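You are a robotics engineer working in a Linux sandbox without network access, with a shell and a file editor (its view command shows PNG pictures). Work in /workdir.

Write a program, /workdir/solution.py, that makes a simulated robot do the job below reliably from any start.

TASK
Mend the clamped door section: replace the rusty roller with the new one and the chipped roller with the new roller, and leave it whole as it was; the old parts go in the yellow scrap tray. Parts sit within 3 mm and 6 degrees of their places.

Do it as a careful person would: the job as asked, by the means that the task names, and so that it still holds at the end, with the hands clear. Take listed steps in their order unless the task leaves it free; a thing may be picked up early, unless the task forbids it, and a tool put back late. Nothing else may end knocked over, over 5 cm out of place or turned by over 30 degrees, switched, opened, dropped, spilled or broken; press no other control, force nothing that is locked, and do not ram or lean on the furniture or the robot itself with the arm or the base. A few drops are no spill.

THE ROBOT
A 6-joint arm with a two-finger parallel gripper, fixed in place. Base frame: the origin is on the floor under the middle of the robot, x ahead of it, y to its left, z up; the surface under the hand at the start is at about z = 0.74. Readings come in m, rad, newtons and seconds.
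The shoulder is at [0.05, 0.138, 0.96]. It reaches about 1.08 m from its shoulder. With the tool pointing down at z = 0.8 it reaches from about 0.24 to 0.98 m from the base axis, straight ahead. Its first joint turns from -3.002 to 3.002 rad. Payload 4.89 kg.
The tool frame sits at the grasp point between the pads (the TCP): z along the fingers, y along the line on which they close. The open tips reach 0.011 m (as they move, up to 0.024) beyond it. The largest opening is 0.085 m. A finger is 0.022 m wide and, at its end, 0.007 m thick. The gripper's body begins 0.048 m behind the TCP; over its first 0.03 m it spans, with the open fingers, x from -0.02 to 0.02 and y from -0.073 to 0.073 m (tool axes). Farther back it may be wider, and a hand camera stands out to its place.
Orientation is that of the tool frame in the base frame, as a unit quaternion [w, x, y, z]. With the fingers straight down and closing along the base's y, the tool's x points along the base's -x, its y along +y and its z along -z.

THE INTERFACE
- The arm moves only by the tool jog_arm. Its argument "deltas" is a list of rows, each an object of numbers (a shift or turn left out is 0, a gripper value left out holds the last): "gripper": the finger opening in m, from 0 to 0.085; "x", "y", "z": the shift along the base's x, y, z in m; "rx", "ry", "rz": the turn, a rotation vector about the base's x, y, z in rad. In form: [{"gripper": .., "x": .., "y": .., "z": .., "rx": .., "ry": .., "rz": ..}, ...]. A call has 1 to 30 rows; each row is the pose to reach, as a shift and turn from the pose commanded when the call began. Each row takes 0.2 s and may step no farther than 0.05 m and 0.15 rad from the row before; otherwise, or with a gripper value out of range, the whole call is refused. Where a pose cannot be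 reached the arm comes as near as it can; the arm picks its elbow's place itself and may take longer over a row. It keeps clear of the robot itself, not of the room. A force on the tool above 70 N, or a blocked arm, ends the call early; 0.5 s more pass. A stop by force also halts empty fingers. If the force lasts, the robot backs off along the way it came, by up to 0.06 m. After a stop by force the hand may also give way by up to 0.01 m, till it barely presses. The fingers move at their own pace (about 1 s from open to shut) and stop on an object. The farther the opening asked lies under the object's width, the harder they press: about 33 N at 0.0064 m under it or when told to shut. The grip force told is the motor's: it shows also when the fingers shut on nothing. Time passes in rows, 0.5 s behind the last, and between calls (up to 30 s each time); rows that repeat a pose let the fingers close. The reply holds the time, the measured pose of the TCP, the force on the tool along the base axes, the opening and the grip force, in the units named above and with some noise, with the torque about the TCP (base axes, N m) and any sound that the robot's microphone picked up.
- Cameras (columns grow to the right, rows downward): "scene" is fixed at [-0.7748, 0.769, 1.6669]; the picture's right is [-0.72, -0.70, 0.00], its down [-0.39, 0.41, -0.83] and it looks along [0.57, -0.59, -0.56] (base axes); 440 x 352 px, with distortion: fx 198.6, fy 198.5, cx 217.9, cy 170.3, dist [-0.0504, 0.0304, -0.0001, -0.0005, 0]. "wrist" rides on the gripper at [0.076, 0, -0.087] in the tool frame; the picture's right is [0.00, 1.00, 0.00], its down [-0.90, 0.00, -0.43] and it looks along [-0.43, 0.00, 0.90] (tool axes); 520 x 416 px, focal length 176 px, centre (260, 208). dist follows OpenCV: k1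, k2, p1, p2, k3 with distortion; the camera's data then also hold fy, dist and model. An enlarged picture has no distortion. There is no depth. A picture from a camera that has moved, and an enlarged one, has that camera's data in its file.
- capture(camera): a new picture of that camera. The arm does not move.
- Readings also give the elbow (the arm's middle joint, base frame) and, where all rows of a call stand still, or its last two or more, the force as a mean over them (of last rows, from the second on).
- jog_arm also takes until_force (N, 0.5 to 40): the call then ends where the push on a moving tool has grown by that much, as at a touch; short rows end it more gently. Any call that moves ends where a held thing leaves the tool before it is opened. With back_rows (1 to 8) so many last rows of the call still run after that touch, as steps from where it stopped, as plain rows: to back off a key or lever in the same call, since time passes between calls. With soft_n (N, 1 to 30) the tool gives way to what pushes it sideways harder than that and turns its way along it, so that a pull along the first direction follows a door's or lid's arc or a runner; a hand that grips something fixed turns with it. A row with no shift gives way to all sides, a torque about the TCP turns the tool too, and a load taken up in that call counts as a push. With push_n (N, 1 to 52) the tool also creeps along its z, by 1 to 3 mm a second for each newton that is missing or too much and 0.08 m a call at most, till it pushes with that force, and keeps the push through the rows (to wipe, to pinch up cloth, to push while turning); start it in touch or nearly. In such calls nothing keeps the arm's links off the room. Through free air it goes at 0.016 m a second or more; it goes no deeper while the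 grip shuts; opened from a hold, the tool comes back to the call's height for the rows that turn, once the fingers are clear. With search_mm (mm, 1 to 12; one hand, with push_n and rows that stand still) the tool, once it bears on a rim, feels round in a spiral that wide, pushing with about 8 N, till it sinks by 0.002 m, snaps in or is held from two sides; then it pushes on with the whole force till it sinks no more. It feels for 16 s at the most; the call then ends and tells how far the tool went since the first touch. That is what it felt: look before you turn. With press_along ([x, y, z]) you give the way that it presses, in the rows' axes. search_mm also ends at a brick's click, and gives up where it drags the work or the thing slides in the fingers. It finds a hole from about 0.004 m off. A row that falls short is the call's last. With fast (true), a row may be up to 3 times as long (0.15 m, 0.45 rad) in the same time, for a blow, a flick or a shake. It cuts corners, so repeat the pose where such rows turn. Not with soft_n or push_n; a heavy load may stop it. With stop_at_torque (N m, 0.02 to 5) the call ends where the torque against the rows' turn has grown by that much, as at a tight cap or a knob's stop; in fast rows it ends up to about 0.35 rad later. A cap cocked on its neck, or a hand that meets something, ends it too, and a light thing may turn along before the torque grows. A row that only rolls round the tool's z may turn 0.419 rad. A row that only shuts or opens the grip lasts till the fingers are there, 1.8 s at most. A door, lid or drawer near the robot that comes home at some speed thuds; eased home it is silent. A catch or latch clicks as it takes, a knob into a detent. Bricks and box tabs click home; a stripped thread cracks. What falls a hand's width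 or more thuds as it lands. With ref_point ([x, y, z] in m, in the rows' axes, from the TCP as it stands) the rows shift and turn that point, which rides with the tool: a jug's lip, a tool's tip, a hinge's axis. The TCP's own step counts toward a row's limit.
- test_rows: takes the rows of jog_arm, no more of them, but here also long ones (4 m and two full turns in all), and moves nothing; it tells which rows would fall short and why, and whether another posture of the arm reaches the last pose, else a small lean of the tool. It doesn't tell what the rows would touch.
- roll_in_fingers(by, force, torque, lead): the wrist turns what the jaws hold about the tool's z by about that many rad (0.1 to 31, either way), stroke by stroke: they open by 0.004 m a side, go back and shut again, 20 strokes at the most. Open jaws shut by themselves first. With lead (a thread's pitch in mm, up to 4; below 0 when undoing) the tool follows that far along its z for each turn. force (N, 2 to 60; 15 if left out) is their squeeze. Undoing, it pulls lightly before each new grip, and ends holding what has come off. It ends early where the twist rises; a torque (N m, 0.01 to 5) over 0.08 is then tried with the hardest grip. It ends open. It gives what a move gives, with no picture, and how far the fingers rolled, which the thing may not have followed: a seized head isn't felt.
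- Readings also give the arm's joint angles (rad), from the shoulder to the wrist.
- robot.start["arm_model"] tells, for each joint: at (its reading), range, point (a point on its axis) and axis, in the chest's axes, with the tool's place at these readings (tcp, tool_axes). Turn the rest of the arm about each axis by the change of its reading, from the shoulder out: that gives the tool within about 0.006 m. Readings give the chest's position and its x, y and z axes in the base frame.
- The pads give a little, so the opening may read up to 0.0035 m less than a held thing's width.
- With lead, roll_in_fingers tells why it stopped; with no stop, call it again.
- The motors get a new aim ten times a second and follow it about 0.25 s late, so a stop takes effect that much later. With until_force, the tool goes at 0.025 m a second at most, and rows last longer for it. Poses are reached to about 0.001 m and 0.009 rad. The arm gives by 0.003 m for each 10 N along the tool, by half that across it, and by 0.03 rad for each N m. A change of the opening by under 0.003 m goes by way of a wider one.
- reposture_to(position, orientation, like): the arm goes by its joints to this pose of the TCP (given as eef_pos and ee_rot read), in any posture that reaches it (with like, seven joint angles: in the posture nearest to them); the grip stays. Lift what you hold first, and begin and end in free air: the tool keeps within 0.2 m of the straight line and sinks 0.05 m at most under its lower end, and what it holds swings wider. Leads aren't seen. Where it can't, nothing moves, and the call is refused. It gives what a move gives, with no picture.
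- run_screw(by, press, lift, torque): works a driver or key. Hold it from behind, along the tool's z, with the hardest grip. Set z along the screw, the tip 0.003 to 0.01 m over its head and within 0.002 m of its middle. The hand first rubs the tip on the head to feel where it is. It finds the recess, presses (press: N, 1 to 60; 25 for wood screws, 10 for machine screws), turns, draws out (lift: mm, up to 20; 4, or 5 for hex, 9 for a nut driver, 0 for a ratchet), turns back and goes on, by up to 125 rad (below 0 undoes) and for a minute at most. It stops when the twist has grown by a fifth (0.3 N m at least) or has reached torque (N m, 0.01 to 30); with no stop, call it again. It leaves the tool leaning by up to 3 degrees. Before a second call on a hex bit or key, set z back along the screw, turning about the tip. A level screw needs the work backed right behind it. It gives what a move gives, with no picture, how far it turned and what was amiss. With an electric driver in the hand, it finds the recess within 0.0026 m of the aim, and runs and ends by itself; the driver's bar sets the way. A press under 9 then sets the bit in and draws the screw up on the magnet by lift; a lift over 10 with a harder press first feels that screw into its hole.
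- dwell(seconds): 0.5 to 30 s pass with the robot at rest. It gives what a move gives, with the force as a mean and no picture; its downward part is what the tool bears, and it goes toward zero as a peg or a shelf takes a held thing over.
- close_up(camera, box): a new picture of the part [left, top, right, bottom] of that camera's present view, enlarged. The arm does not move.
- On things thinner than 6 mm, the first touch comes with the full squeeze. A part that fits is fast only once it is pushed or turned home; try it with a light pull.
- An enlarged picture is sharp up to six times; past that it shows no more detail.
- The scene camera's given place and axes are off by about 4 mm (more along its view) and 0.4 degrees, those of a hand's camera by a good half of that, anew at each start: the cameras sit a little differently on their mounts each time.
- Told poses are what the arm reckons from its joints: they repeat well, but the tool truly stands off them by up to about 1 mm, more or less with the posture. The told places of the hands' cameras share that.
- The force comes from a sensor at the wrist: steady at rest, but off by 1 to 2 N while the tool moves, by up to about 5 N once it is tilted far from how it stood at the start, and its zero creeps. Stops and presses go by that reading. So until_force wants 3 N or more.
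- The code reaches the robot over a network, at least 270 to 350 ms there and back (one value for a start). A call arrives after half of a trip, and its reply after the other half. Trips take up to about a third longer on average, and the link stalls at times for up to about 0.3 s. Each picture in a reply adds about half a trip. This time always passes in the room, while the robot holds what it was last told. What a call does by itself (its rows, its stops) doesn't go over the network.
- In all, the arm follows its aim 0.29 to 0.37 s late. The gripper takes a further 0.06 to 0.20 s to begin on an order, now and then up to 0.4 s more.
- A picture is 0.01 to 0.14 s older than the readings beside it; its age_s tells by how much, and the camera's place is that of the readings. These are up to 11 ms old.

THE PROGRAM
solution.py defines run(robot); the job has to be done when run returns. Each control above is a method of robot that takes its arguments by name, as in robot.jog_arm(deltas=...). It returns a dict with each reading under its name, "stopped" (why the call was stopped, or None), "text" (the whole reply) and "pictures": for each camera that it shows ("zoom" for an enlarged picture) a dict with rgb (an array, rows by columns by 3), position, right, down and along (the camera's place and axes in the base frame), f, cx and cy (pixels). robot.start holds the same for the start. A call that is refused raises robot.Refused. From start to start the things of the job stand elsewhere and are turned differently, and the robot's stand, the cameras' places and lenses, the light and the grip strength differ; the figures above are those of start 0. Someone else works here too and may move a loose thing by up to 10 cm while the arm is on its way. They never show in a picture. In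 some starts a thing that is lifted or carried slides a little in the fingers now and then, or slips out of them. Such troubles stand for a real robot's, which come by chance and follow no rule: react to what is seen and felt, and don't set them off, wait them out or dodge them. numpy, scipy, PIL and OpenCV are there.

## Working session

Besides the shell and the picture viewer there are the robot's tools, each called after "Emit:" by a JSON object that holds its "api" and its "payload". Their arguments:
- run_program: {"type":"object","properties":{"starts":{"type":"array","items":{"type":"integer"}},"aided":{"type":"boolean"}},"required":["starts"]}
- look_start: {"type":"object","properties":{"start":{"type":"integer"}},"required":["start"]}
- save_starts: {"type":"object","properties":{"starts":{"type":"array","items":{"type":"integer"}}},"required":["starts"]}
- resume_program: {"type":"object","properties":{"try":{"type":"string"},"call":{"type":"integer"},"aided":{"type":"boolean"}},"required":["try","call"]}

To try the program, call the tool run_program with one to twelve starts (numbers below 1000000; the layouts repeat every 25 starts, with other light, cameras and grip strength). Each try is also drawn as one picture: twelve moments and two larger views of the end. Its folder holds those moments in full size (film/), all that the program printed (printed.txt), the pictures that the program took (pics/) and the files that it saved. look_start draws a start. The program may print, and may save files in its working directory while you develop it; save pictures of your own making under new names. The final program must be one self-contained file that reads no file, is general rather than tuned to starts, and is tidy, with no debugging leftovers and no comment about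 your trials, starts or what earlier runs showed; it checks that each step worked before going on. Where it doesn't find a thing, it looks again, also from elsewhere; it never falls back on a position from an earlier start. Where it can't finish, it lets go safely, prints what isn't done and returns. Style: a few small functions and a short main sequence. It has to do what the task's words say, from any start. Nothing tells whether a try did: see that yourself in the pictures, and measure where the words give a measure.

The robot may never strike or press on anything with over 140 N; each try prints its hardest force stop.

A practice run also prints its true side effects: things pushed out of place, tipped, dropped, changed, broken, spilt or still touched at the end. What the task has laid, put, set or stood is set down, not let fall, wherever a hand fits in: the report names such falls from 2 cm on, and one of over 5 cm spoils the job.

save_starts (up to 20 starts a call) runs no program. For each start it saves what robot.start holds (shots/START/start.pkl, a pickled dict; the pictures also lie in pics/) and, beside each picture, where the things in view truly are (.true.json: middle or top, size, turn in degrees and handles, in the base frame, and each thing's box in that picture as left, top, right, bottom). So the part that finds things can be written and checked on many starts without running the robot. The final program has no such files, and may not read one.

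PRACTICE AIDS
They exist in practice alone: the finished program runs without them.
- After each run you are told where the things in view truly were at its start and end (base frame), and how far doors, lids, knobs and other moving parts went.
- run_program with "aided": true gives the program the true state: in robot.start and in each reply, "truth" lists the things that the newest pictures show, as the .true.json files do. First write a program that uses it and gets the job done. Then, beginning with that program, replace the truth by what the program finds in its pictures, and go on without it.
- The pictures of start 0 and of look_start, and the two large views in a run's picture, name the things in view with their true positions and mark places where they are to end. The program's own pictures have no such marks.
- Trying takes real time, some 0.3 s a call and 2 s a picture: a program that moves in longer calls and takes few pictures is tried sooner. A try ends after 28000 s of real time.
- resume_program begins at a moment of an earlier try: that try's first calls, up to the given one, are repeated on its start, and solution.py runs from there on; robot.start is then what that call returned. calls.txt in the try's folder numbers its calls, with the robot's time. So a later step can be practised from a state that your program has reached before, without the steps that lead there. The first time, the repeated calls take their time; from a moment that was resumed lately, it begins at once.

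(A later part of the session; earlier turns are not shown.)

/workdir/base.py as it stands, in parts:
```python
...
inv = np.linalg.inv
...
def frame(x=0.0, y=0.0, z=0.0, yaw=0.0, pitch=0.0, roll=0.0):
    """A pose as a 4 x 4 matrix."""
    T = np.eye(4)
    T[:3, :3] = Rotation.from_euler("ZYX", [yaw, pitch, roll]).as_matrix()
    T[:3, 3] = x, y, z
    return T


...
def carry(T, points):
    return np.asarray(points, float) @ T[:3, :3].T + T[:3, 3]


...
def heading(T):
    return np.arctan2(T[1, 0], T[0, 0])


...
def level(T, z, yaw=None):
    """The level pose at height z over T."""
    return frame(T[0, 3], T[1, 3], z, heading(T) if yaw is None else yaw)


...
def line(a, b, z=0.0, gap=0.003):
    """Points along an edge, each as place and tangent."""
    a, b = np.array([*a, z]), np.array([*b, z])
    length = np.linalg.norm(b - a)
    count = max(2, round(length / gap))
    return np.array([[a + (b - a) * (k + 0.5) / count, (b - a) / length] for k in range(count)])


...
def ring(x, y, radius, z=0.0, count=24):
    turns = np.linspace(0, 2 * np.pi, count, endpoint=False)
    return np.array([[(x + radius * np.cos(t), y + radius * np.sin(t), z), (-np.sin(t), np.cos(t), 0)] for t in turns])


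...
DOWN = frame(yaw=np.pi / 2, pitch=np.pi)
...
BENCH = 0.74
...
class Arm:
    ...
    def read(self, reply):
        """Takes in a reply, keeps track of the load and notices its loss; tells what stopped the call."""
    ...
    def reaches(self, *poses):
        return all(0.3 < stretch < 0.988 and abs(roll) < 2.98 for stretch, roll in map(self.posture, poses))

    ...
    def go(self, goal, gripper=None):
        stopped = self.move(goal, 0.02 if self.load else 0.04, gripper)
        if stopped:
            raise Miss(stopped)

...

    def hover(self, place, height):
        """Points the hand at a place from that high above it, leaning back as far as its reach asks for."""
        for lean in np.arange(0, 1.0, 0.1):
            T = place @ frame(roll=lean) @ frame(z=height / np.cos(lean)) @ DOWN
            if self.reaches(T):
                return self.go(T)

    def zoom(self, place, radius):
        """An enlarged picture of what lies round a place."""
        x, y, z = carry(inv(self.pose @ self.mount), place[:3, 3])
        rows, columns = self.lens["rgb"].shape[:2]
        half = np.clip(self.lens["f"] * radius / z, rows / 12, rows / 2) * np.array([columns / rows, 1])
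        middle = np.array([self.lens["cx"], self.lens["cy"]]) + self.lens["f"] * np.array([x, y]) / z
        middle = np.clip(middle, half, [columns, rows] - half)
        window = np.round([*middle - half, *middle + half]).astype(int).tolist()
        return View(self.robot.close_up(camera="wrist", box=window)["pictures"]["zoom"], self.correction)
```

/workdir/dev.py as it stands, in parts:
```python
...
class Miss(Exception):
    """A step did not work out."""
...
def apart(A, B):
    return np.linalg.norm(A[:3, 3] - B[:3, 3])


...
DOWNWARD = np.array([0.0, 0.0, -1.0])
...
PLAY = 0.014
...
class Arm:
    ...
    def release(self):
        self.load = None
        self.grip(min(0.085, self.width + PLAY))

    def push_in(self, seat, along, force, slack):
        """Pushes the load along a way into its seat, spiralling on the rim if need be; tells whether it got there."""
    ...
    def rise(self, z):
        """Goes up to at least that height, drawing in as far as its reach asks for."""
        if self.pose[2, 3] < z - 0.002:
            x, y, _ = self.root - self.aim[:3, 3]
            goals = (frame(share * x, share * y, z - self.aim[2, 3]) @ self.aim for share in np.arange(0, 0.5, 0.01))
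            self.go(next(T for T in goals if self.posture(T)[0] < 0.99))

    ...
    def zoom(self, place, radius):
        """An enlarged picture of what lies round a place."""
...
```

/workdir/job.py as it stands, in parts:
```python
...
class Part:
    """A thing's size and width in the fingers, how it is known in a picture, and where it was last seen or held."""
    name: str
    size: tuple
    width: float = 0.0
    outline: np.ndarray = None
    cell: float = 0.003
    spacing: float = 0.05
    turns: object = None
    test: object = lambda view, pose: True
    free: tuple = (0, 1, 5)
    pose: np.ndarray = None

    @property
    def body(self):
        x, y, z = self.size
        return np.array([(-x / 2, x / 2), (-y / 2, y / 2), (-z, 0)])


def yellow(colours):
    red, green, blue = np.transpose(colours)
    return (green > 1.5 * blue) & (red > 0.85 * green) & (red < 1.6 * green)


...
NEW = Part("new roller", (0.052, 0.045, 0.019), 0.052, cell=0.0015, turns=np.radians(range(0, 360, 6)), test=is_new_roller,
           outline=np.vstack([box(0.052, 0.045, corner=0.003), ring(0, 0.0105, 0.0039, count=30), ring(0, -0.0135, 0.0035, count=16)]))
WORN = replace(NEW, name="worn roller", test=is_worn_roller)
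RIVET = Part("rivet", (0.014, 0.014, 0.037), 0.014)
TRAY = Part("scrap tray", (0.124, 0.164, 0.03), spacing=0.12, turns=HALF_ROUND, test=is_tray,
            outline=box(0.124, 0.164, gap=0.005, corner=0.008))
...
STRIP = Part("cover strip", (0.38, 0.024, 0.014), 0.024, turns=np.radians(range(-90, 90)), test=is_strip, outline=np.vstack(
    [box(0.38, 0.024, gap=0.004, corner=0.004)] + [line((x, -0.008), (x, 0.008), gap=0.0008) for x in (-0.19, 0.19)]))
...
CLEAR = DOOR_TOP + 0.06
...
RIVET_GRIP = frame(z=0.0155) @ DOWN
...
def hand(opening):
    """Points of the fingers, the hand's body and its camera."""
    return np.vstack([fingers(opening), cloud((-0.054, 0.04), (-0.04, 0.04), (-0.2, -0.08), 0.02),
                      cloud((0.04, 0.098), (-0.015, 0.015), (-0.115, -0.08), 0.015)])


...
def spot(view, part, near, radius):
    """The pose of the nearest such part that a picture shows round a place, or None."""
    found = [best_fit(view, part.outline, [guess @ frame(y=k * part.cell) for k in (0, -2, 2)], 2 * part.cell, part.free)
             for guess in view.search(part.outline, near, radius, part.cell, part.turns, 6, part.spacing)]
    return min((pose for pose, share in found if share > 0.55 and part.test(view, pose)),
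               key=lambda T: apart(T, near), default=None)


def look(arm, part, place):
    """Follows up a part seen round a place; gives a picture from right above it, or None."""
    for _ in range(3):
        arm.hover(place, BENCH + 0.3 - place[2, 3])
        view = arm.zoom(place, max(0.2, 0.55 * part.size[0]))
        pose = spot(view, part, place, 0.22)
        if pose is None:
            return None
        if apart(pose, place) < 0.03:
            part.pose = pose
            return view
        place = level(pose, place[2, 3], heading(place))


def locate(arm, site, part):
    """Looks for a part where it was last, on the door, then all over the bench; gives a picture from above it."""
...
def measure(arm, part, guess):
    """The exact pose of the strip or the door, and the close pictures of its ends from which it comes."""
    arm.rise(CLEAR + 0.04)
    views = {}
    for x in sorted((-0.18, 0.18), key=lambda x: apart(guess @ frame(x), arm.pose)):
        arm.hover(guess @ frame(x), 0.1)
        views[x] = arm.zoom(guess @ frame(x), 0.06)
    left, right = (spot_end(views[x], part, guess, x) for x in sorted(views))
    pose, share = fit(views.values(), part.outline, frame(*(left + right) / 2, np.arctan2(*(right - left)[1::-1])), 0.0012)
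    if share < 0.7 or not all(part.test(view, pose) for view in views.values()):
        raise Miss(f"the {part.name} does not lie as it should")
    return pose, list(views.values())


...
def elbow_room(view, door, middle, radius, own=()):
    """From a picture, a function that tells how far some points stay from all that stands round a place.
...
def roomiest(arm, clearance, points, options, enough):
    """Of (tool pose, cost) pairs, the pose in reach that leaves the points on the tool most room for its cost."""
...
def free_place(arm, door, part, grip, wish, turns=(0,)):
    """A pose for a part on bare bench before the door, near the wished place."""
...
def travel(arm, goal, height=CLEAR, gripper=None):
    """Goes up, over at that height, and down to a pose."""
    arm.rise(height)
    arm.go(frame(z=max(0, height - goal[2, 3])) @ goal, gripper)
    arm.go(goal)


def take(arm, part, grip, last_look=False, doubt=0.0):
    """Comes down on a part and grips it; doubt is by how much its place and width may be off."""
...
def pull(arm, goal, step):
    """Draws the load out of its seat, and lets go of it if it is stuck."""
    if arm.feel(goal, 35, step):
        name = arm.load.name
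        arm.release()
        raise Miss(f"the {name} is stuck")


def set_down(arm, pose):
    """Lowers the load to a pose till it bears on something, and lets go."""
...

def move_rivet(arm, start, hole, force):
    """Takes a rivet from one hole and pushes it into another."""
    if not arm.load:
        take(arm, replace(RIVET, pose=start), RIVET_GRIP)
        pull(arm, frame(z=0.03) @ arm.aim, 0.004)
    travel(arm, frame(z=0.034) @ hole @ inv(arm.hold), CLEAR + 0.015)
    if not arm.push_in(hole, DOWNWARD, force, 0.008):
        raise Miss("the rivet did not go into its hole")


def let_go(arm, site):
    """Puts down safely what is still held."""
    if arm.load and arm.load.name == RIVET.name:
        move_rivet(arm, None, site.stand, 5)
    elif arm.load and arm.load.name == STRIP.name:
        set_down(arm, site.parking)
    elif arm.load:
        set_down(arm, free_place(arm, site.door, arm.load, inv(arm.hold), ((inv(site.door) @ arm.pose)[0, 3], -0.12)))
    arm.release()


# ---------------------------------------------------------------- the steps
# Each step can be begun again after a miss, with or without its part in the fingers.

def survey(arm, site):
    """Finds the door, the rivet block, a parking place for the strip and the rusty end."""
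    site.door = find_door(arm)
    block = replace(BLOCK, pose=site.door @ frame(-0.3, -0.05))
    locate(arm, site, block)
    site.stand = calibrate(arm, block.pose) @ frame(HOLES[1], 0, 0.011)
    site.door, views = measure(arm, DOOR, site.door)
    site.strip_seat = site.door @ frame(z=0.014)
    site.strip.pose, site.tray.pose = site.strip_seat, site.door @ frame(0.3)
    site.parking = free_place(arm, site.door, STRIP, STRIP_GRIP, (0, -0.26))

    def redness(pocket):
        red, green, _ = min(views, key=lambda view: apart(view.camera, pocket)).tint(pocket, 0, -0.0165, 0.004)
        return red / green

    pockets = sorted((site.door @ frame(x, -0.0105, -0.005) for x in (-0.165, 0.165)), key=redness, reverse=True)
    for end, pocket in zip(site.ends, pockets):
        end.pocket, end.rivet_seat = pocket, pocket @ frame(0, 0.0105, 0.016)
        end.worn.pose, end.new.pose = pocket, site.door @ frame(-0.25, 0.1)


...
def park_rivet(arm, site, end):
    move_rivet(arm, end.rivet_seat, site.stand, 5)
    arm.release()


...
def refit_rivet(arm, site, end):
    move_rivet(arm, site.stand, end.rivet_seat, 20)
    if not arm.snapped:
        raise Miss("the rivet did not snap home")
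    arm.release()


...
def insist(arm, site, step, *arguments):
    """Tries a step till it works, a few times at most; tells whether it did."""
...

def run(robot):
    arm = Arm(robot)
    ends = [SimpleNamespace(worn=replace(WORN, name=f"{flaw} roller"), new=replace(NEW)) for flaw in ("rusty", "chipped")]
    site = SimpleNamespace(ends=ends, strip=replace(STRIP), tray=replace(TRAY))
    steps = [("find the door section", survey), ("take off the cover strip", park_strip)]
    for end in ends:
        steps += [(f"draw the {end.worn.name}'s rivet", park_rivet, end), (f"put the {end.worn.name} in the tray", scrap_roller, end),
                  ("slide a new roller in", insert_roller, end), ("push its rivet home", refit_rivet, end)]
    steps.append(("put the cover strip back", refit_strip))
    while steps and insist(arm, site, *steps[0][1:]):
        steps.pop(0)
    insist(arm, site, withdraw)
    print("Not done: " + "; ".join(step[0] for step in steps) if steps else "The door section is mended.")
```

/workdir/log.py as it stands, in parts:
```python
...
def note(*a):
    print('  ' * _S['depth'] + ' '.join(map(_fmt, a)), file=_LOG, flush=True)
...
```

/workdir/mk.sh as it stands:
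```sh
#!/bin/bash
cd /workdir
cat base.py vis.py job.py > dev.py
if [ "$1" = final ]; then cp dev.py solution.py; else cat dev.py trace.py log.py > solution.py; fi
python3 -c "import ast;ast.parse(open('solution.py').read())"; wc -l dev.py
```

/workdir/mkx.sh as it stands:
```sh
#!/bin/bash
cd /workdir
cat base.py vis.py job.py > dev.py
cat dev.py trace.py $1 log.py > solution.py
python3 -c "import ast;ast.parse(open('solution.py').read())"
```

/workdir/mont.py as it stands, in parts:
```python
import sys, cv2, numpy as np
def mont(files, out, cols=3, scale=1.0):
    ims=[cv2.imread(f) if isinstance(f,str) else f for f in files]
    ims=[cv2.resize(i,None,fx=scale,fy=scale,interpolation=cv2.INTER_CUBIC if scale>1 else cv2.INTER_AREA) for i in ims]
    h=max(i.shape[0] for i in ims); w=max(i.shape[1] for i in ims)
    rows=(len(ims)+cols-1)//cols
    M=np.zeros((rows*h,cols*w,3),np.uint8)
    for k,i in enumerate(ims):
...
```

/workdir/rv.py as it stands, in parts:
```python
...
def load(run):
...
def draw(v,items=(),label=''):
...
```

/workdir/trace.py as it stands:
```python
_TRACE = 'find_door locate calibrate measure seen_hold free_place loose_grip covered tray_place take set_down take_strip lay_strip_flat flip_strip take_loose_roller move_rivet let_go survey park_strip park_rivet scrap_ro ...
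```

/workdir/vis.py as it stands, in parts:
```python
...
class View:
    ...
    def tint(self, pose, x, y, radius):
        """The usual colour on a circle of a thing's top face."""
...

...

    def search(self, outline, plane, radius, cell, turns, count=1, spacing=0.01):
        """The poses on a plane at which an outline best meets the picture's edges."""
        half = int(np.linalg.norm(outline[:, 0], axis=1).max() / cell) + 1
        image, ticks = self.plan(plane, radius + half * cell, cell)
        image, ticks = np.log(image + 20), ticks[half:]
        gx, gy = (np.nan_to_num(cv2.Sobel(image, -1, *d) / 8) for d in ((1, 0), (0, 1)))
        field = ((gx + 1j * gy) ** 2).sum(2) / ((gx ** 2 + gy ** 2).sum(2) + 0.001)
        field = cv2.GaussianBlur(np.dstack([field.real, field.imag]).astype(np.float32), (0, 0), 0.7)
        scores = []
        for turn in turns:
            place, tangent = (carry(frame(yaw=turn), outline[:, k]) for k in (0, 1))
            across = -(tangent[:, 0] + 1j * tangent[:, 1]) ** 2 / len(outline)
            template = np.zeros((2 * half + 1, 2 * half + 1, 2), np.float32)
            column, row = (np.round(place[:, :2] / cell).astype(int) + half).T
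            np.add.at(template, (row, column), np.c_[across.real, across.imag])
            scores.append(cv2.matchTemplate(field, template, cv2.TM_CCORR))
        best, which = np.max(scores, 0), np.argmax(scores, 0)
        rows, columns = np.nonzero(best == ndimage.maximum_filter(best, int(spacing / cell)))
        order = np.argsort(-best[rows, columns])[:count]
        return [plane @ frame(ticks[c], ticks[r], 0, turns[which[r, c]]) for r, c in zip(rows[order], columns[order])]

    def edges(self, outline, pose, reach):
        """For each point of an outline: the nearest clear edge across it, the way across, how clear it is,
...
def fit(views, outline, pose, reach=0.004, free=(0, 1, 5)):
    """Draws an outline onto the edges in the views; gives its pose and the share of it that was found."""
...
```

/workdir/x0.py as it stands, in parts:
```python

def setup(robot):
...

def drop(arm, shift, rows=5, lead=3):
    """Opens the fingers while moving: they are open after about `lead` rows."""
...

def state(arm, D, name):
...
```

```bash
cd /workdir && cp job.py job3.py && cp base.py base3.py && cp vis.py vis3.py && python3 - <<'E'
s=open('vis.py').read()
s=s.replace('''turns, count=1, spacing=0.01):
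        """The poses on a plane at which an outline best meets the picture's edges."""''','''turns, count=1, spacing=0.01, where=None):
        """The poses on a plane at which an outline best meets the picture's edges; `where` may narrow down the places."""''')
s=s.replace('''        image, ticks = np.log(image + 20), ticks[half:]
''','''        allowed = where(image)[half:-half, half:-half] if where else True
        image, ticks = np.log(image + 20), ticks[half:]
''')
s=s.replace('''        best, which = np.max(scores, 0), np.argmax(scores, 0)
        rows, columns = np.nonzero(best == ndimage.maximum_filter(best, int(spacing / cell)))''','''        best, which = np.max(scores, 0) * allowed, np.argmax(scores, 0)
        rows, columns = np.nonzero((best == ndimage.maximum_filter(best, int(spacing / cell))) & allowed)''')
open('vis.py','w').write(s)

s=open('base.py').read()
s=s.replace("all(0.3 < stretch","all(0.2 < stretch")
old=s[s.index("    def hover"):s.index("    def zoom")]
s=s.replace(old,'''    def hover(self, place, height):
        """Points the hand at a place from that high above it, leaning as far as its reach asks for; tells whether it could."""
        for lean in sorted(np.arange(-0.4, 1.0, 0.1), key=abs):
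            T = place @ frame(roll=lean) @ frame(z=height / np.cos(lean)) @ DOWN
            if self.reaches(T):
                self.go(T)
                return True
        return False

''')
open('base.py','w').write(s)

s=open('job.py').read()
s=s.replace("    test: object = lambda view, pose: True\n","    where: object = None\n    test: object = lambda view, pose: True\n")
s=s.replace("part.turns, 6, part.spacing)]","part.turns, 6, part.spacing, part.where)]")
s=s.replace('''    red, green, blue = np.transpose(colours)
    return (green > 1.5 * blue) & (red > 0.85 * green) & (red < 1.6 * green)
''','''    red, green, blue = np.moveaxis(colours, -1, 0)
    return (green > depth * blue) & (red > 0.85 * green) & (red < 1.6 * green)


def brass_patches(plan):
    """Where a plan in millimetres shows a patch of brass as large as a rivet's head."""
    brass = yellow(plan, 1.95).astype(float)
    return (ndimage.uniform_filter(brass, 9) > 0.6) & (ndimage.uniform_filter(brass, 29) < 0.33)


def is_rivet(view, pose):
    return yellow(view.tint(pose, 0, 0, 0.003), 1.7)
''').replace("def yellow(colours):","def yellow(colours, depth=1.5):")
s=s.replace('''RIVET = Part("rivet", (0.014, 0.014, 0.037), 0.014)
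''','''RIVET = Part("rivet", (0.014, 0.014, 0.037), 0.014, ring(0, 0, 0.007, -0.002, 40), 0.001, 0.02, [0], brass_patches, is_rivet)
# A lying rivet's pose is that of the middle of its head, with the shaft toward -x.
LYING_RIVET = replace(RIVET, size=(0.064, 0.014, 0.0078), turns=np.radians(range(0, 360, 8)), outline=np.vstack(
    [line((a, s * b), (c, s * d), z, 0.001) for s in (-1, 1) for a, b, c, d, z in (
        (0.0055, 0, 0.0055, 0.005, 0), (-0.0055, 0.007, 0.004, 0.007, 0), (-0.0055, 0.004, -0.0055, 0.007, 0),
        (-0.029, 0.003, -0.008, 0.003, -0.003))]))
''')
s=s.replace('''        arm.hover(place, BENCH + 0.3 - place[2, 3])
        view''','''        if not arm.hover(place, BENCH + 0.3 - place[2, 3]):
            return None
        view''')
s=s.replace('''    if share < 0.7 or not all(''','''    if share < 0.7 or abs(np.linalg.norm(right - left) - 0.36) > 0.004 or not all(''')
open('job.py','w').write(s)
E
./mk.sh; cat > t20.py <<'E'
from rv import *
import time
d=load('021_start141'); D=d['D']
near=level(D@frame(-0.23,-0.11),0.7478)
t=time.time(); v=d['views'][10]; ims=[]
for g in v.search(LYING_RIVET.outline,near,0.22,0.001,LYING_RIVET.turns,6,0.02,brass_patches):
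    p,s=fit([v],LYING_RIVET.outline,g,0.002); E=inv(D)@p; print(E[:2,3].round(4),round(np.degrees(heading(E))),round(s,2),is_rivet(v,p))
P=spot(v,LYING_RIVET,near,0.22); print(time.time()-t)
v2=d['views'][12]; Q,s=fit([v2],LYING_RIVET.outline,P,0.003); print(s,carry(inv(P),Q[:3,3]).round(4),heading(inv(P)@Q), carry(inv(D),carry(Q,[-0.013,0,0])))
mont([draw(v,[(LYING_RIVET.outline,P)]),draw(v2,[(LYING_RIVET.outline,Q)])],'v/m.png',2,1)
E
python3 t20.py; grep -h "< best_fit" -A0 runs/02[78]*/log.txt >/dev/null; python3 - <<'E'
import re,glob,numpy as np
e=[]
for f in glob.glob('/workdir/runs/02[5678]*/log.txt'):
    L=open(f).read().splitlines()
    for i,l in enumerate(L):
        if '< measure' in l:
            j=[k for k in range(i-5,i) if '< best_fit' in L[k]]
            p=[np.array(re.search(r'\(([^y]*)y',L[k]).group(1).split(),float) for k in j[-2:]]
            if len(p)==2: e.append((np.linalg.norm(p[0]-p[1])-0.36,f[-16:-8]))
e.sort(); print(len(e),e[:12],e[-4:])
E
```

```text
941 dev.py
[-0.2608 -0.1415] 32 0.92 True
2.122225522994995
0.5388285319010416 [0.0005 0.0001 0.    ] 0.02626865686447441 [-0.2712686  -0.14823218  0.7478    ]
93 [(np.float64(-0.02489961205632729), 'start161'), (np.float64(-0.016894739183439533), 'start161'), (np.float64(-0.016786888362347152), 'start161'), (np.float64(-0.016499941775841853), 'start161'), (np.float64(-0.0161999418266483), 'start161'), (np.float64(-0.01609091317617095), 'start161'), (np.float64(-0.0009996518107537877), 'start164'), (np.float64(-0.0008983152364779312), 'start142'), (np.float64(-0.0008919800394316391), 'start142'), (np.float64(-0.0008093960026236968), 'start138'), (np.float64(-0.0006988171463946369), 'start138'), (np.float64(-0.0006954912612422981), 'start142')] [(np.float64(0.0005002219139400577), 'start148'),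 (np.float64(0.0005002219139400577), 'start162'), (np.float64(0.0006000000000000449), 'start185'), (np.float64(0.002304982024812885), 'start142')]
```

View /workdir/v/m.png

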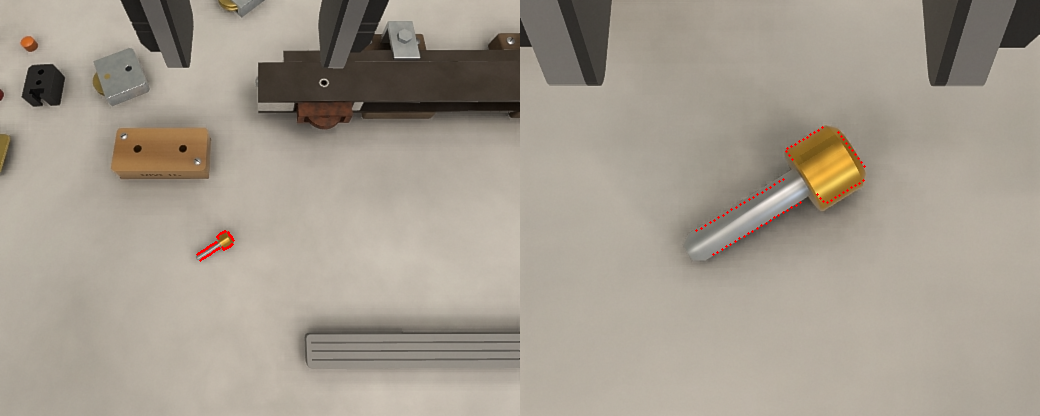

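```bash
cd /workdir && python3 - <<'E'
s=open('job.py').read()
s=s.replace("return yellow(view.tint(pose, 0, 0, 0.003), 1.7)","return yellow(view.tint(pose, 0, 0, 0.003), 1.9)")
old=s[s.index("def move_rivet"):s.index("def let_go")]
new='''def take_lying_rivet(arm, site, rivet):
    """Takes a fallen rivet by its head, at a slant from which it can be stood up; if need be it is first laid on free bench."""
    def by_head(lean, turn=-np.pi / 2):
        return frame(pitch=lean) @ frame(-0.0095 * np.sin(lean), 0, 0.02, turn) @ DOWN

    lying, points = replace(LYING_RIVET, pose=rivet.pose), hand(rivet.width + PLAY)
    for _ in range(3):
        view = locate(arm, site, lying)
        rivet.pose = lying.pose
        clearance = elbow_room(view, site.door, lying.pose, 0.2, [(lying.pose, lying.body)])
        tool = lying.pose @ by_head(0.7)
        if arm.reaches(tool, frame(z=0.12) @ tool) and clearance(carry(tool, points)) > 0.003:
            take(arm, lying, by_head(0.7))
            arm.load, arm.hold = rivet, arm.hold @ frame(0.0055, 0, 0.0009, pitch=np.radians(81)) @ frame(yaw=-np.pi / 2)
            return
        options = [(lying.pose @ by_head(lean, turn), 0.005 * abs(lean)) for lean in (-0.5, 0, 0.5) for turn in (-np.pi / 2, np.pi / 2)]
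        grip = inv(lying.pose) @ roomiest(arm, clearance, points, options, 0.012)
        place = free_place(arm, site.door, lying, grip, (0, -0.14), (0, np.pi))
        take(arm, lying, grip)
        set_down(arm, place)
    raise Miss("the rivet could not be laid ready")


def find_rivet(arm, site, end):
    """The hole that a rivet is in; one that has fallen is stood in the block."""
    for hole in sorted((end.rivet_seat, site.stand), key=lambda hole: apart(hole, end.rivet.pose)):
        if apart(hole, end.rivet.pose) < 0.003:
            return hole
        arm.rise(CLEAR + 0.04)
        if arm.hover(hole, 0.1) and is_rivet(arm.zoom(hole, 0.04), hole):
            return hole
    take_lying_rivet(arm, site, end.rivet)
    let_go(arm, site)
    return site.stand


def draw_rivet(arm, rivet, hole):
    rivet.pose = hole
    take(arm, rivet, RIVET_GRIP)
    pull(arm, frame(z=0.03) @ arm.aim, 0.004)


def push_rivet(arm, hole, force):
    travel(arm, frame(z=0.034) @ hole @ inv(arm.hold), CLEAR + 0.015)
    if not arm.push_in(hole, DOWNWARD, force, 0.013):
        raise Miss("the rivet did not go into its hole")


'''
s=s.replace(old,new)
old=s[s.index("def let_go"):s.index("# ---------------------------------------------------------------- the steps")]
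new='''def let_go(arm, site):
    """Puts down safely what is still held."""
    if not arm.load:
        return
    if arm.load.size == RIVET.size:
        push_rivet(arm, site.stand, 5)
        arm.release()
    elif arm.load.name == STRIP.name:
        set_down(arm, site.parking)
    else:
        set_down(arm, free_place(arm, site.door, arm.load, inv(arm.hold), ((inv(site.door) @ arm.pose)[0, 3], -0.12)))


'''
s=s.replace(old,new)
s=s.replace('''    move_rivet(arm, end.rivet_seat, site.stand, 5)
    arm.release()
''','''    let_go(arm, site)
    if find_rivet(arm, site, end) is end.rivet_seat:
        draw_rivet(arm, end.rivet, end.rivet_seat)
        let_go(arm, site)
''')
s=s.replace('''    move_rivet(arm, site.stand, end.rivet_seat, 20)
''','''    let_go(arm, site)
    draw_rivet(arm, end.rivet, find_rivet(arm, site, end))
    push_rivet(arm, end.rivet_seat, 20)
''')
s=s.replace("    if arm.load:\n        let_go(arm, site)\n","    let_go(arm, site)\n")
s=s.replace("end.worn.pose, end.new.pose = pocket, site.door @ frame(-0.25, 0.1)","end.worn.pose, end.new.pose, end.rivet.pose = pocket, site.door @ frame(-0.25, 0.1), end.rivet_seat")
s=s.replace('''    ends = [SimpleNamespace(worn=replace(WORN, name=f"{flaw} roller"), new=replace(NEW)) for flaw in ("rusty", "chipped")]''',
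'''    ends = [SimpleNamespace(worn=replace(WORN, name=f"{flaw} roller"), new=replace(NEW), rivet=replace(RIVET))
            for flaw in ("rusty", "chipped")]''')
open('job.py','w').write(s)
x=open('x0.py').read().replace("new=replace(NEW))","new=replace(NEW), rivet=replace(RIVET))")
open('x0.py','w').write(x)
open('x3.py','w').write(x+'''
def run(robot):
    arm, site = setup(robot); D = site.door
    rng = np.random.default_rng(int(abs(D[0, 3] * 1e5)))
    insist(arm, site, park_strip)
    end = site.ends[0]
    for k in range(6):
        draw_rivet(arm, end.rivet, find_rivet(arm, site, end))
        a, b = site.ends[k % 2].rivet_seat[:3, 3], site.stand[:3, 3]
        if rng.random() < 0.5: a, b = b, a
        way = (b - a) * (1, 1, 0); u = way / np.linalg.norm(way); p = a + way * rng.uniform(0.05, 1) - 0.046 * u
        travel(arm, frame(p[0], p[1], CLEAR + 0.015, heading(D)) @ DOWN, CLEAR + 0.015)
        note('== drop', arm.pose)
        drop(arm, 0.02 * u, 4)
        robot.dwell(seconds=2)
        print(k, np.round(carry(inv(D), p + 0.046 * u)[:2], 3), [t for t in state(arm, D, 'push rivet') if not (abs(t[1][0] - 0.165) < 0.003 and abs(t[1][1]) < 0.002)])
        for attempt in range(2):
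            try:
                arm.rise(CLEAR); park_rivet(arm, site, end); break
            except Miss as m:
                print('Miss', m)
                if not arm.load: arm.release()
        else: return
    insist(arm, site, refit_rivet, end)
''')
t=open('trace.py').read().replace("move_rivet","take_lying_rivet find_rivet draw_rivet push_rivet")
open('trace.py','w').write(t)
E
./mkx.sh x3.py
```

```text
(no output)
```

Emit:
{"api": "run_program", "payload": {"starts": [157,163,164], "aided": true}}

```text
start 157: the program ran to its end; ended at 320 s after 147 calls; force stops 0; side effects: none; picture: runs/029_start157/film.png
truly, at the start (base frame, m): new roller middle [0.637, 0.699, 0.749], turned 26.0 degrees; new roller middle [0.573, 0.448, 0.749], turned -21.0 degrees; cover strip middle [0.746, 0.435, 0.799], turned -45.0 degrees; rusty roller middle [0.622, 0.544, 0.777], turned -45.0 degrees; chipped roller middle [0.855, 0.311, 0.777], turned -45.0 degrees; yellow scrap tray top [0.964, 0.204, 0.744], turned -54.0 degrees
truly, at the end (base frame, m): new roller middle [0.637, 0.699, 0.749], turned 26.0 degrees; new roller middle [0.573, 0.448, 0.749], turned -21.0 degrees; push rivet middle [0.534, 0.576, 0.746], turned 151.0 degrees; push rivet middle [0.863, 0.318, 0.784], turned -45.0 degrees; cover strip middle [0.584, 0.273, 0.747], turned -45.0 degrees; rusty roller middle [0.622, 0.544, 0.777], turned -45.0 degrees; chipped roller middle [0.855, 0.311, 0.777], turned -45.0 degrees; yellow scrap tray top [0.964, 0.204, 0.744], turned -54.0 degrees; rusty roller wheel middle [0.612, 0.535, 0.777], turned to 0.0 degrees (shut 0.0, open 360.0); new roller wheel middle [0.568, 0.436, 0.749], turned to 0.0 degrees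 (shut 0.0, open 360.0); end block middle [0.432, 0.779, 0.752], turned -42.0 degrees; new roller wheel middle [0.643, 0.687, 0.749], turned to 0.0 degrees (shut 0.0, open 360.0); spacer ring middle [0.384, 0.815, 0.744], turned -45.0 degrees; axle cap middle [0.449, 0.845, 0.747], turned -45.0 degrees; side plate middle [0.298, 0.8, 0.751], turned -45.0 degrees; plate rest middle [0.298, 0.8, 0.745], turned -45.0 degrees
truly, parts that move: rusty roller wheel turns from 0 (shut) to 360 (open) degrees: 0 at the start, 0 to 0 on the way, 0 at the end; chipped roller wheel turns from 0 (shut) to 360 (open) degrees: 0 at the start, 0 to 0 on the way, 0 at the end; new roller wheel turns from 0 (shut) to 360 (open) degrees: 0 at the start, 0 to 0 on the way, 0 at the end; new roller wheel turns from 0 (shut) to 360 (open) degrees: 0 at the start, 0 to 0 on the way, 0 at the end; new roller wheel turns from 0 (shut) to 360 (open) degrees: 0 at the start, 0 to 0 on the way, 0 at the end
0 [-0.268 -0.045] [(81, (-0.361, -0.12, -0.046), 147)]
Miss the rivet slipped out of the fingers
Miss the rivet slipped out of the fingers

start 163: the program ran to its end; ended at 394 s after 184 calls; force stops 0; side effects: none; picture: runs/029_start163/film.png
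truly, at the start (base frame, m): new roller middle [0.438, 0.792, 0.749], turned -75.0 degrees; new roller middle [0.379, 0.466, 0.749], turned -32.0 degrees; cover strip middle [0.605, 0.435, 0.799], turned -45.0 degrees; chipped roller middle [0.714, 0.311, 0.777], turned -45.0 degrees; yellow scrap tray top [0.881, 0.251, 0.744], turned -43.0 degrees; chipped roller wheel middle [0.704, 0.301, 0.777], turned to 0.0 degrees (shut 0.0, open 360.0)
truly, at the end (base frame, m): new roller middle [0.438, 0.792, 0.749], turned -75.0 degrees; push rivet middle [0.715, 0.123, 0.746], turned -131.0 degrees; push rivet middle [0.721, 0.318, 0.784], turned -45.0 degrees; cover strip middle [0.443, 0.272, 0.747], turned -45.0 degrees; chipped roller middle [0.714, 0.311, 0.777], turned -45.0 degrees; yellow scrap tray top [0.881, 0.251, 0.744], turned -43.0 degrees; chipped roller wheel middle [0.704, 0.301, 0.777], turned to 0.0 degrees (shut 0.0, open 360.0); yellow scrap tray middle [0.881, 0.251, 0.755], turned -43.0 degrees
truly, parts that move: chipped roller wheel turns from 0 (shut) to 360 (open) degrees: 0 at the start, 0 to 0 on the way, 0 at the end; rusty roller wheel turns from 0 (shut) to 360 (open) degrees: 0 at the start, 0 to 0 on the way, 0 at the end; new roller wheel turns from 0 (shut) to 360 (open) degrees: 0 at the start, 0 to 0 on the way, 0 at the end; new roller wheel turns from 0 (shut) to 360 (open) degrees: 0 at the start, 0 to 0 on the way, 0 at the end; new roller wheel turns from 0 (shut) to 360 (open) degrees: 0 at the start, 0 to 0 on the way, 0 at the end
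Miss: the cover strip slipped out of the fingers
Miss: the cover strip is not in the fingers
0 [-0.199 -0.015] [(81, (-0.264, -0.077, -0.046), 81)]
1 [ 0.074 -0.012] [(81, (0.082, -0.01, 0.006), 90)]
Miss the rivet slipped out of the fingers
Miss the rivet slipped out of the fingers

start 164: the program ran to its end; ended at 411 s after 207 calls; force stops 0; side effects: none; picture: runs/029_start164/film.png
truly, at the start (base frame, m): new roller middle [0.599, 0.579, 0.749], turned 161.0 degrees; new roller middle [0.552, 0.696, 0.749], turned -127.0 degrees; cover strip middle [0.64, 0.4, 0.799], turned -45.0 degrees; rusty roller middle [0.516, 0.509, 0.777], turned -45.0 degrees; chipped roller middle [0.749, 0.276, 0.777], turned -45.0 degrees; yellow scrap tray top [0.787, 0.105, 0.744], turned -48.0 degrees; rusty roller wheel middle [0.506, 0.499, 0.777], turned to 0.0 degrees (shut 0.0, open 360.0); chipped roller wheel middle [0.74, 0.266, 0.777], turned to 0.0 degrees (shut 0.0, open 360.0)
truly, at the end (base frame, m): new roller middle [0.599, 0.579, 0.749], turned 161.0 degrees; new roller middle [0.552, 0.696, 0.749], turned -127.0 degrees; push rivet middle [0.416, 0.548, 0.746], turned -107.0 degrees; push rivet middle [0.756, 0.283, 0.784], turned -45.0 degrees; cover strip middle [0.478, 0.237, 0.747], turned -45.0 degrees; rusty roller middle [0.516, 0.509, 0.777], turned -45.0 degrees; chipped roller middle [0.749, 0.276, 0.777], turned -45.0 degrees; yellow scrap tray top [0.787, 0.105, 0.744], turned -48.0 degrees; end block middle [0.325, 0.744, 0.752], turned -42.0 degrees; side plate middle [0.191, 0.764, 0.751], turned -45.0 degrees; plate rest middle [0.191, 0.764, 0.745], turned -45.0 degrees; grooved wheel middle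 [0.239, 0.833, 0.746], turned -45.0 degrees; axle cap middle [0.343, 0.81, 0.747], turned -45.0 degrees; grease tub middle [0.516, 0.856, 0.775], turned -33.0 degrees; rusty roller wheel middle [0.506, 0.499, 0.777], turned to 0.0 degrees (shut 0.0, open 360.0); bearing box middle [0.558, 0.997, 0.77], turned -42.0 degrees
truly, parts that move: rusty roller wheel turns from 0 (shut) to 360 (open) degrees: 0 at the start, 0 to 0 on the way, 0 at the end; chipped roller wheel turns from 0 (shut) to 360 (open) degrees: 0 at the start, 0 to 0 on the way, 0 at the end; new roller wheel turns from 0 (shut) to 360 (open) degrees: 0 at the start, 0 to 0 on the way, 0 at the end; new roller wheel turns from 0 (shut) to 360 (open) degrees: 0 at the start, 0 to 0 on the way, 0 at the end; new roller wheel turns from 0 (shut) to 360 (open) degrees: 0 at the start, 0 to 0 on the way, 0 at the end
0 [-0.263 -0.043] [(81, (-0.195, -0.072, -0.046), 39)]
1 [-0.29  -0.058] [(87, (-0.263, -0.053, -0.046), -62)]
Miss no rivet was found
Miss the fingers met something on their way to the rivet
```

```bash
cd /workdir && for s in 157 163; do echo == $s; grep -v "best_fit" runs/029_start$s/log.txt | grep -B11 "! take_lying_rivet Miss('the rivet slipped\|! push_rivet Miss('the rivet slipped" | cut -c1-175 | sed 's/^ *//'; done; echo; grep -A14 "! park_strip Miss('the cover strip slipped" runs/029_start163/log.txt | cut -c1-150| sed 's/^ *//'
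```

```text
== 157
#89 pic21
< locate rivet(0.0600 -0.1277 0.7478 y0.3)
> take rivet(0.0600 -0.1277 0.7478 y0.3) rel[0.0082 0.     0.0192]lean40
#90 t192 jog 17 (0.0682 -0.1280 0.8521 y-89.5) lean40 F(1.1 0.1 0.1) w0.0275  
#91 t194 jog 3 (0.0685 -0.1278 0.8018 y-89.5) lean40 F(1.1 -0.1 0.4) w0.0275  
#92 t198 jog 13 until_force=6 (0.0683 -0.1271 0.7675 y-89.5) lean40 F(1.6 -0.4 0.3) w0.0275  
#93 t200 jog 3 (0.0682 -0.1272 0.7673 y-90.0) lean40 F(1.1 -0.3 0.7) w0.0137  
> let_go
> push_rivet (-0.3029 -0.0601 0.7810 y-0.2) 5
#94 t202 jog 6 (0.0682 -0.1272 0.8669 y-89.6) lean40 F(1.6 0.1 -0.3) w0.0137  
#95 t205 jog 20 (-0.1381 -0.1000 0.8673 y-39.1) lean23 F(0.7 -0.3 -0.6) w0.0000 stopped in row 13: the held thing left the tool; 
! push_rivet Miss('the rivet slipped out of the fingers')
--
#140 pic31
< locate rivet(0.0898 -0.1291 0.7478 y6.5)
> take rivet(0.0898 -0.1291 0.7478 y6.5) rel[0.0082 0.     0.0192]lean40
#141 t303 jog 16 (0.0976 -0.1282 0.8520 y-83.5) lean40 F(0.8 0.1 -0.1) w0.0275  
#142 t305 jog 3 (0.0975 -0.1283 0.8017 y-83.4) lean40 F(1.4 0.1 -0.3) w0.0275  
#143 t308 jog 13 until_force=6 (0.0978 -0.1278 0.7665 y-83.5) lean40 F(1.4 0.6 0.2) w0.0275  
#144 t310 jog 3 (0.0979 -0.1278 0.7666 y-83.5) lean40 F(1.1 0.4 -0.4) w0.0140  
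> let_go
> push_rivet (-0.3029 -0.0601 0.7810 y-0.2) 5
#145 t312 jog 7 (0.0981 -0.1278 0.8669 y-83.5) lean40 F(1.6 0.3 -0.5) w0.0140  
#146 t318 jog 22 (-0.3028 -0.0768 0.8669 y-0.3) lean41 F(1.3 -1.3 -0.7) w0.0000 stopped in row 22: the held thing left the tool; heard: thud 
! push_rivet Miss('the rivet slipped out of the fingers')
== 163
#163 t344 jog 14 (0.2398 -0.1501 1.0401 y0.0) lean0 F(-0.3 -0.6 -0.1) w0.0275  
#164 pic39
< locate rivet(0.2395 -0.1476 0.7478 y2.0)
> take rivet(0.2395 -0.1476 0.7478 y2.0) rel[0.0082 0.     0.0192]lean40
#165 t350 jog 17 (0.2478 -0.1481 0.8521 y-88.1) lean40 F(0.7 -1.4 -1.4) w0.0275  
#166 t352 jog 3 (0.2480 -0.1477 0.8022 y-87.9) lean40 F(0.6 -1.4 -0.7) w0.0275  
#167 t355 jog 13 until_force=6 (0.2478 -0.1474 0.7668 y-87.9) lean40 F(0.4 -1.6 -0.7) w0.0275  
#168 t358 jog 3 (0.2478 -0.1474 0.7670 y-87.9) lean40 F(0.4 -1.3 -0.5) w0.0139  
> let_go
> push_rivet (-0.3024 -0.0600 0.7810 y-0.0) 5
#169 t360 jog 7 (0.2479 -0.1474 0.8660 y-88.0) lean40 F(0.1 -1.6 -1.8) w0.0000 stopped in row 7: the held thing left the tool;  
! push_rivet Miss('the rivet slipped out of the fingers')
--
#177 t376 jog 16 (0.2455 -0.1477 1.0403 y0.2) lean0 F(-0.7 -0.3 -0.1) w0.0139  
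#178 pic42
< locate rivet(0.2744 -0.1446 0.7478 y-175.6)
> take rivet(0.2744 -0.1446 0.7478 y-175.6) rel[0.0082 0.     0.0192]lean40
#179 t382 jog 19 (0.2657 -0.1450 0.8521 y94.4) lean40 F(-1.7 0.3 0.4) w0.0281  
#180 t384 jog 3 (0.2658 -0.1451 0.8022 y94.4) lean40 F(-1.1 0.0 0.9) w0.0281  
#181 t387 jog 13 until_force=6 (0.2663 -0.1447 0.7669 y94.4) lean40 F(-1.3 0.0 0.8) w0.0281  
#182 t390 jog 3 (0.2662 -0.1448 0.7671 y94.4) lean40 F(-1.3 0.4 1.2) w0.0139  
> let_go
> push_rivet (-0.3024 -0.0600 0.7810 y-0.0) 5
#183 t392 jog 7 (0.2659 -0.1451 0.8656 y94.4) lean40 F(-1.3 0.1 0.3) w0.0000 stopped in row 7: the held thing left the tool;  
! push_rivet Miss('the rivet slipped out of the fingers')

! park_strip Miss('the cover strip slipped out of the fingers')
#27 t57 jog 3 (-0.0004 0.0004 0.8373 y90.0) lean0 F(0.3 -0.3 -0.2) w0.0139  
#28 t58 jog 2 (-0.0003 0.0004 0.8526 y90.0) lean0 F(-0.4 -0.2 0.1) w0.0139  
> park_strip
> take_strip
> measure cover strip (-0.0003 0.0003 0.8250 y-0.0)
#29 t59 jog 2 (-0.0004 0.0002 0.8918 y90.0) lean0 F(-0.1 -0.6 0.3) w0.0139  
#30 t63 jog 14 (0.1799 0.0004 0.9250 y-0.2) lean0 F(-0.4 -0.5 -0.2) w0.0139  
#31 pic9
#32 t67 jog 11 (-0.1807 0.0008 0.9252 y-0.1) lean0 F(0.3 -0.0 0.3) w0.0139  
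#33 pic10
< best_fit [(-0.1786 -0.0004 0.8248 y0.1) 0.8000]
< best_fit [(0.1794 -0.0006 0.8252 y-0.2) 0.7956]
< fit [(0.0004 -0.0005 0.8250 y-0.0) 0.7506]
< measure [(0.0004 -0.0005 0.8250 y-0.0) [. .]]
```

```bash
cd /workdir && for s in 163 164; do echo == $s; grep -v "best_fit" runs/029_start$s/log.txt | grep -m1 -A15 "take rivet.*lean40" | cut -c1-175 | sed 's/^ *//'; done; grep -v best_fit runs/029_start164/log.txt | tail -12 | cut -c1-150| sed 's/^ *//'; grep -A22 "! park_strip Miss('the cover strip slipped" runs/029_start163/log.txt | tail -7 | cut -c1-150| sed 's/^ *//'
```

```text
== 163
> take rivet(0.2379 -0.1479 0.7478 y1.3) rel[0.0082 0.     0.0192]lean40
#106 t226 jog 17 (0.2458 -0.1476 0.8518 y-88.7) lean40 F(0.8 -1.0 -1.1) w0.0275  
#107 t227 jog 3 (0.2458 -0.1475 0.8023 y-88.5) lean40 F(0.5 -0.9 -0.9) w0.0275  
#108 t231 jog 13 until_force=6 (0.2464 -0.1473 0.7676 y-88.5) lean40 F(0.6 -1.3 -0.9) w0.0275  
#109 t233 jog 3 (0.2468 -0.1475 0.7666 y-88.6) lean40 F(0.4 -0.9 -1.2) w0.0139  
> let_go
> push_rivet (-0.3024 -0.0600 0.7810 y-0.0) 5
#110 t235 jog 6 (0.2464 -0.1476 0.8666 y-88.5) lean40 F(0.6 -0.8 -1.6) w0.0139  
#111 t240 jog 22 (-0.1848 -0.0921 0.8672 y-16.6) lean29 F(0.6 -0.1 -1.4) w0.0139  
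#112 t243 jog 7 (-0.3022 -0.0776 0.8669 y-0.2) lean41 F(0.8 0.5 -2.4) w0.0139  
#113 t244 jog 4 (-0.3022 -0.0777 0.8208 y-0.3) lean41 F(0.6 0.9 -2.3) w0.0139  
#114 pic27 push ri(-0.3021 -0.0599 0.7970 y89.0)t2
HELD push rivet [0.0001 0.0007 0.0008] tilt 2 want 0
#115 t249 jog 22 until_force=5 (-0.3026 -0.0775 0.7949 y-0.2) lean41 F(0.6 0.3 -0.7) w0.0139 stopped in row 16: the force on the tool changed 
#116 t251 jog 3 (-0.3026 -0.0775 0.7949 y-0.3) lean41 F(0.5 0.8 -1.7) w0.0275  
< find_rivet (-0.3024 -0.0600 0.7810 y-0.0)
== 164
> take rivet(-0.0003 -0.1293 0.7478 y-0.1) rel[0.0082 0.     0.0192]lean40
#99 t208 jog 17 (0.0080 -0.1290 0.8521 y-90.1) lean40 F(-2.0 0.0 -2.0) w0.0272  
#100 t209 jog 3 (0.0077 -0.1291 0.8025 y-89.9) lean40 F(-3.3 0.3 -2.4) w0.0272  
#101 t213 jog 13 until_force=6 (0.0078 -0.1290 0.7668 y-89.9) lean40 F(-2.1 0.3 -2.5) w0.0272  
#102 t215 jog 3 (0.0079 -0.1291 0.7669 y-89.9) lean40 F(-2.2 0.4 -2.2) w0.0136  
> let_go
> push_rivet (-0.3028 -0.0600 0.7810 y0.1) 5
#103 t217 jog 7 (0.0077 -0.1290 0.8665 y-89.9) lean40 F(-1.9 -0.2 -3.1) w0.0136  
#104 t222 jog 18 (-0.3028 -0.0779 0.8671 y0.1) lean41 F(-1.6 -0.2 0.6) w0.0136  
#105 t224 jog 4 (-0.3027 -0.0774 0.8206 y0.1) lean41 F(-1.4 0.1 0.3) w0.0136  
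#106 pic26 push ri(-0.3029 -0.0594 0.7970 y-79.1)t0
HELD push rivet [-0.0001  0.0004  0.0004] tilt 0 want 0
#107 t228 jog 22 until_force=5 (-0.3029 -0.0777 0.7957 y0.1) lean41 F(-2.9 0.2 2.4) w0.0136 stopped in row 16: the force on the tool changed 
#108 t230 jog 3 (-0.3030 -0.0776 0.7958 y0.1) lean41 F(-2.1 -0.1 1.2) w0.0275  
< find_rivet (-0.3028 -0.0600 0.7810 y0.1)
> find_rivet
#202 t399 jog 14 (0.0003 -0.1802 1.0280 y-0.1) lean0 F(-0.8 -1.1 -0.1) w0.0576  
#203 pic67
< free_place (-0.2400 -0.1700 0.7478 y-0.0)
> take rivet(-0.4929 -0.0441 0.7478 y-16.8) rel[ 0.   -0.    0.02]lean0
#204 t404 jog 15 (-0.4935 -0.0443 0.8518 y73.2) lean0 F(-0.4 -1.0 -0.8) w0.0285  
#205 t406 jog 3 (-0.4931 -0.0440 0.8030 y73.1) lean0 F(-0.4 -0.5 0.6) w0.0285  
#206 t409 jog 13 until_force=6 (-0.4932 -0.0439 0.7767 y73.1) lean0 F(-1.1 -0.8 1.5) w0.0285 stopped in row 12: the force on the tool changed 
! take Miss('the fingers met something on their way to the rivet')
! take_lying_rivet Miss('the fingers met something on their way to the rivet')
! find_rivet Miss('the fingers met something on their way to the rivet')
! park_rivet Miss('the fingers met something on their way to the rivet')
#207 t411 jog 3 (-0.4931 -0.0439 0.7768 y73.1) lean0 F(-0.6 -0.8 0.1) w0.0424  
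#34 t72 jog 18 (0.0005 -0.0004 0.8726 y90.2) lean0 F(-0.5 -0.1 -0.2) w0.0380  
#35 t74 jog 2 (0.0003 -0.0004 0.8715 y90.1) lean0 F(-0.5 -0.2 0.3) w0.0380  
#36 t78 jog 13 until_force=6 (0.0003 -0.0006 0.8372 y90.1) lean0 F(-0.3 0.0 0.6) w0.0380  
#37 t80 jog 3 (0.0003 -0.0007 0.8372 y90.1) lean0 F(0.1 -0.2 0.8) w0.0000  
! take Miss('the cover strip is not in the fingers')
! take_strip Miss('the cover strip is not in the fingers')
! park_strip Miss('the cover strip is not in the fingers')
```

```bash
cd /workdir && grep -n -A12 "== drop" runs/029_start164/log.txt | tail -13 | cut -c1-150| sed 's/^ *//'; grep -n "pic3[0-4]\b\|pic6[4-6]" -A2 runs/029_start164/log.txt | cut -c1-120 | sed 's/  */ /g' | head -40
```

```text
192:== drop (-0.2441 -0.0521 0.8667 y-89.9)
193-#120 t252 jog 4 (-0.3235 -0.0627 0.8669 y0.1) lean0 F(-0.2 -0.9 -0.4) w0.0435  
194-#121 t255 dwe 0 seconds=2 (-0.3233 -0.0628 0.8667 y0.1) lean0 F(0.2 -0.9 -0.2) w0.0435  
195-#122 pic28
196-#123 pic29
197-> park_rivet
198-  > let_go
199-  > find_rivet
200-    #124 t257 jog 2 (-0.3232 -0.0627 0.8918 y0.1) lean0 F(-0.7 -0.3 1.2) w0.0435  
201-    #125 t259 jog 2 (-0.3023 -0.0602 0.8814 y-0.0) lean0 F(-1.0 -1.1 -0.4) w0.0435  
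202-    #126 pic30
203-    #127 t260 jog 2 (-0.3024 -0.0603 0.8918 y0.1) lean0 F(-0.4 -0.4 -0.3) w0.0435  
204-    #128 t262 jog 5 (-0.1651 0.0001 0.9030 y0.1) lean0 F(-1.3 -1.3 -0.3) w0.0435  
202: #126 pic30
203- #127 t260 jog 2 (-0.3024 -0.0603 0.8918 y0.1) lean0 F(-0.4 -0.4 -0.3) w0.0435 
204- #128 t262 jog 5 (-0.1651 0.0001 0.9030 y0.1) lean0 F(-1.3 -1.3 -0.3) w0.0435 
205: #129 pic31
206- > take_lying_rivet rivet(-0.3235 -0.0631 0.8512 y0.1)
207- > locate rivet(-0.3235 -0.0631 0.8512 y0.1)
--
209: #131 pic32
210- < best_fit [(-0.2500 -0.0472 0.7478 y35.4) 0.8703]
211- < best_fit [(-0.4918 -0.0416 0.7478 y102.1) 0.6751]
--
213: #133 pic33
214- < best_fit [(-0.2490 -0.0522 0.7478 y25.3) 0.8588]
215- #134 t271 jog 4 (-0.1499 -0.0002 1.0396 y-0.3) lean0 F(-1.5 -1.2 0.2) w0.0435 
216: #135 pic34
217- < best_fit [(-0.2375 -0.0538 0.7998 y27.5) 0.8417]
218- #136 t274 jog 4 (-0.2377 -0.0542 1.0401 y-0.3) lean0 F(-0.5 -0.8 -0.7) w0.0435 
--
322: #197 pic64
323- < best_fit [(-0.2489 -0.0611 0.7998 y27.2) 0.7755]
324- #198 t390 jog 5 (-0.3305 -0.1799 1.0393 y0.1) lean0 F(-0.8 0.1 0.7) w0.0576 
325: #199 pic65
326- < best_fit [(-0.4978 -0.0413 0.7478 y112.0) 0.6693]
327- #200 t394 jog 7 (-0.4977 -0.0413 1.0403 y0.1) lean0 F(-1.0 -0.7 -0.4) w0.0576 
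328: #201 pic66
329- < best_fit [(-0.4929 -0.0441 0.7478 y-16.8) 0.5600]
330- < best_fit [(-0.4920 -0.0730 0.7478 y21.4) 0.4348]
```

```bash
cd /workdir && python3 rv.py 029_start164 30 32 33 66; sed -n 207,216p runs/029_start164/log.txt | cut -c1-130
```

```text
      > locate rivet(-0.3235 -0.0631 0.8512 y0.1)
        #130 t265 jog 7 (-0.3240 -0.0639 1.0404 y0.1) lean0 F(-0.8 0.3 0.4) w0.0435  
        #131 pic32
        < best_fit [(-0.2500 -0.0472 0.7478 y35.4) 0.8703]
        < best_fit [(-0.4918 -0.0416 0.7478 y102.1) 0.6751]
        #132 t268 jog 3 (-0.2497 -0.0468 1.0404 y-0.3) lean0 F(-0.8 -0.6 -0.5) w0.0435  
        #133 pic33
        < best_fit [(-0.2490 -0.0522 0.7478 y25.3) 0.8588]
        #134 t271 jog 4 (-0.1499 -0.0002 1.0396 y-0.3) lean0 F(-1.5 -1.2 0.2) w0.0435  
        #135 pic34
```

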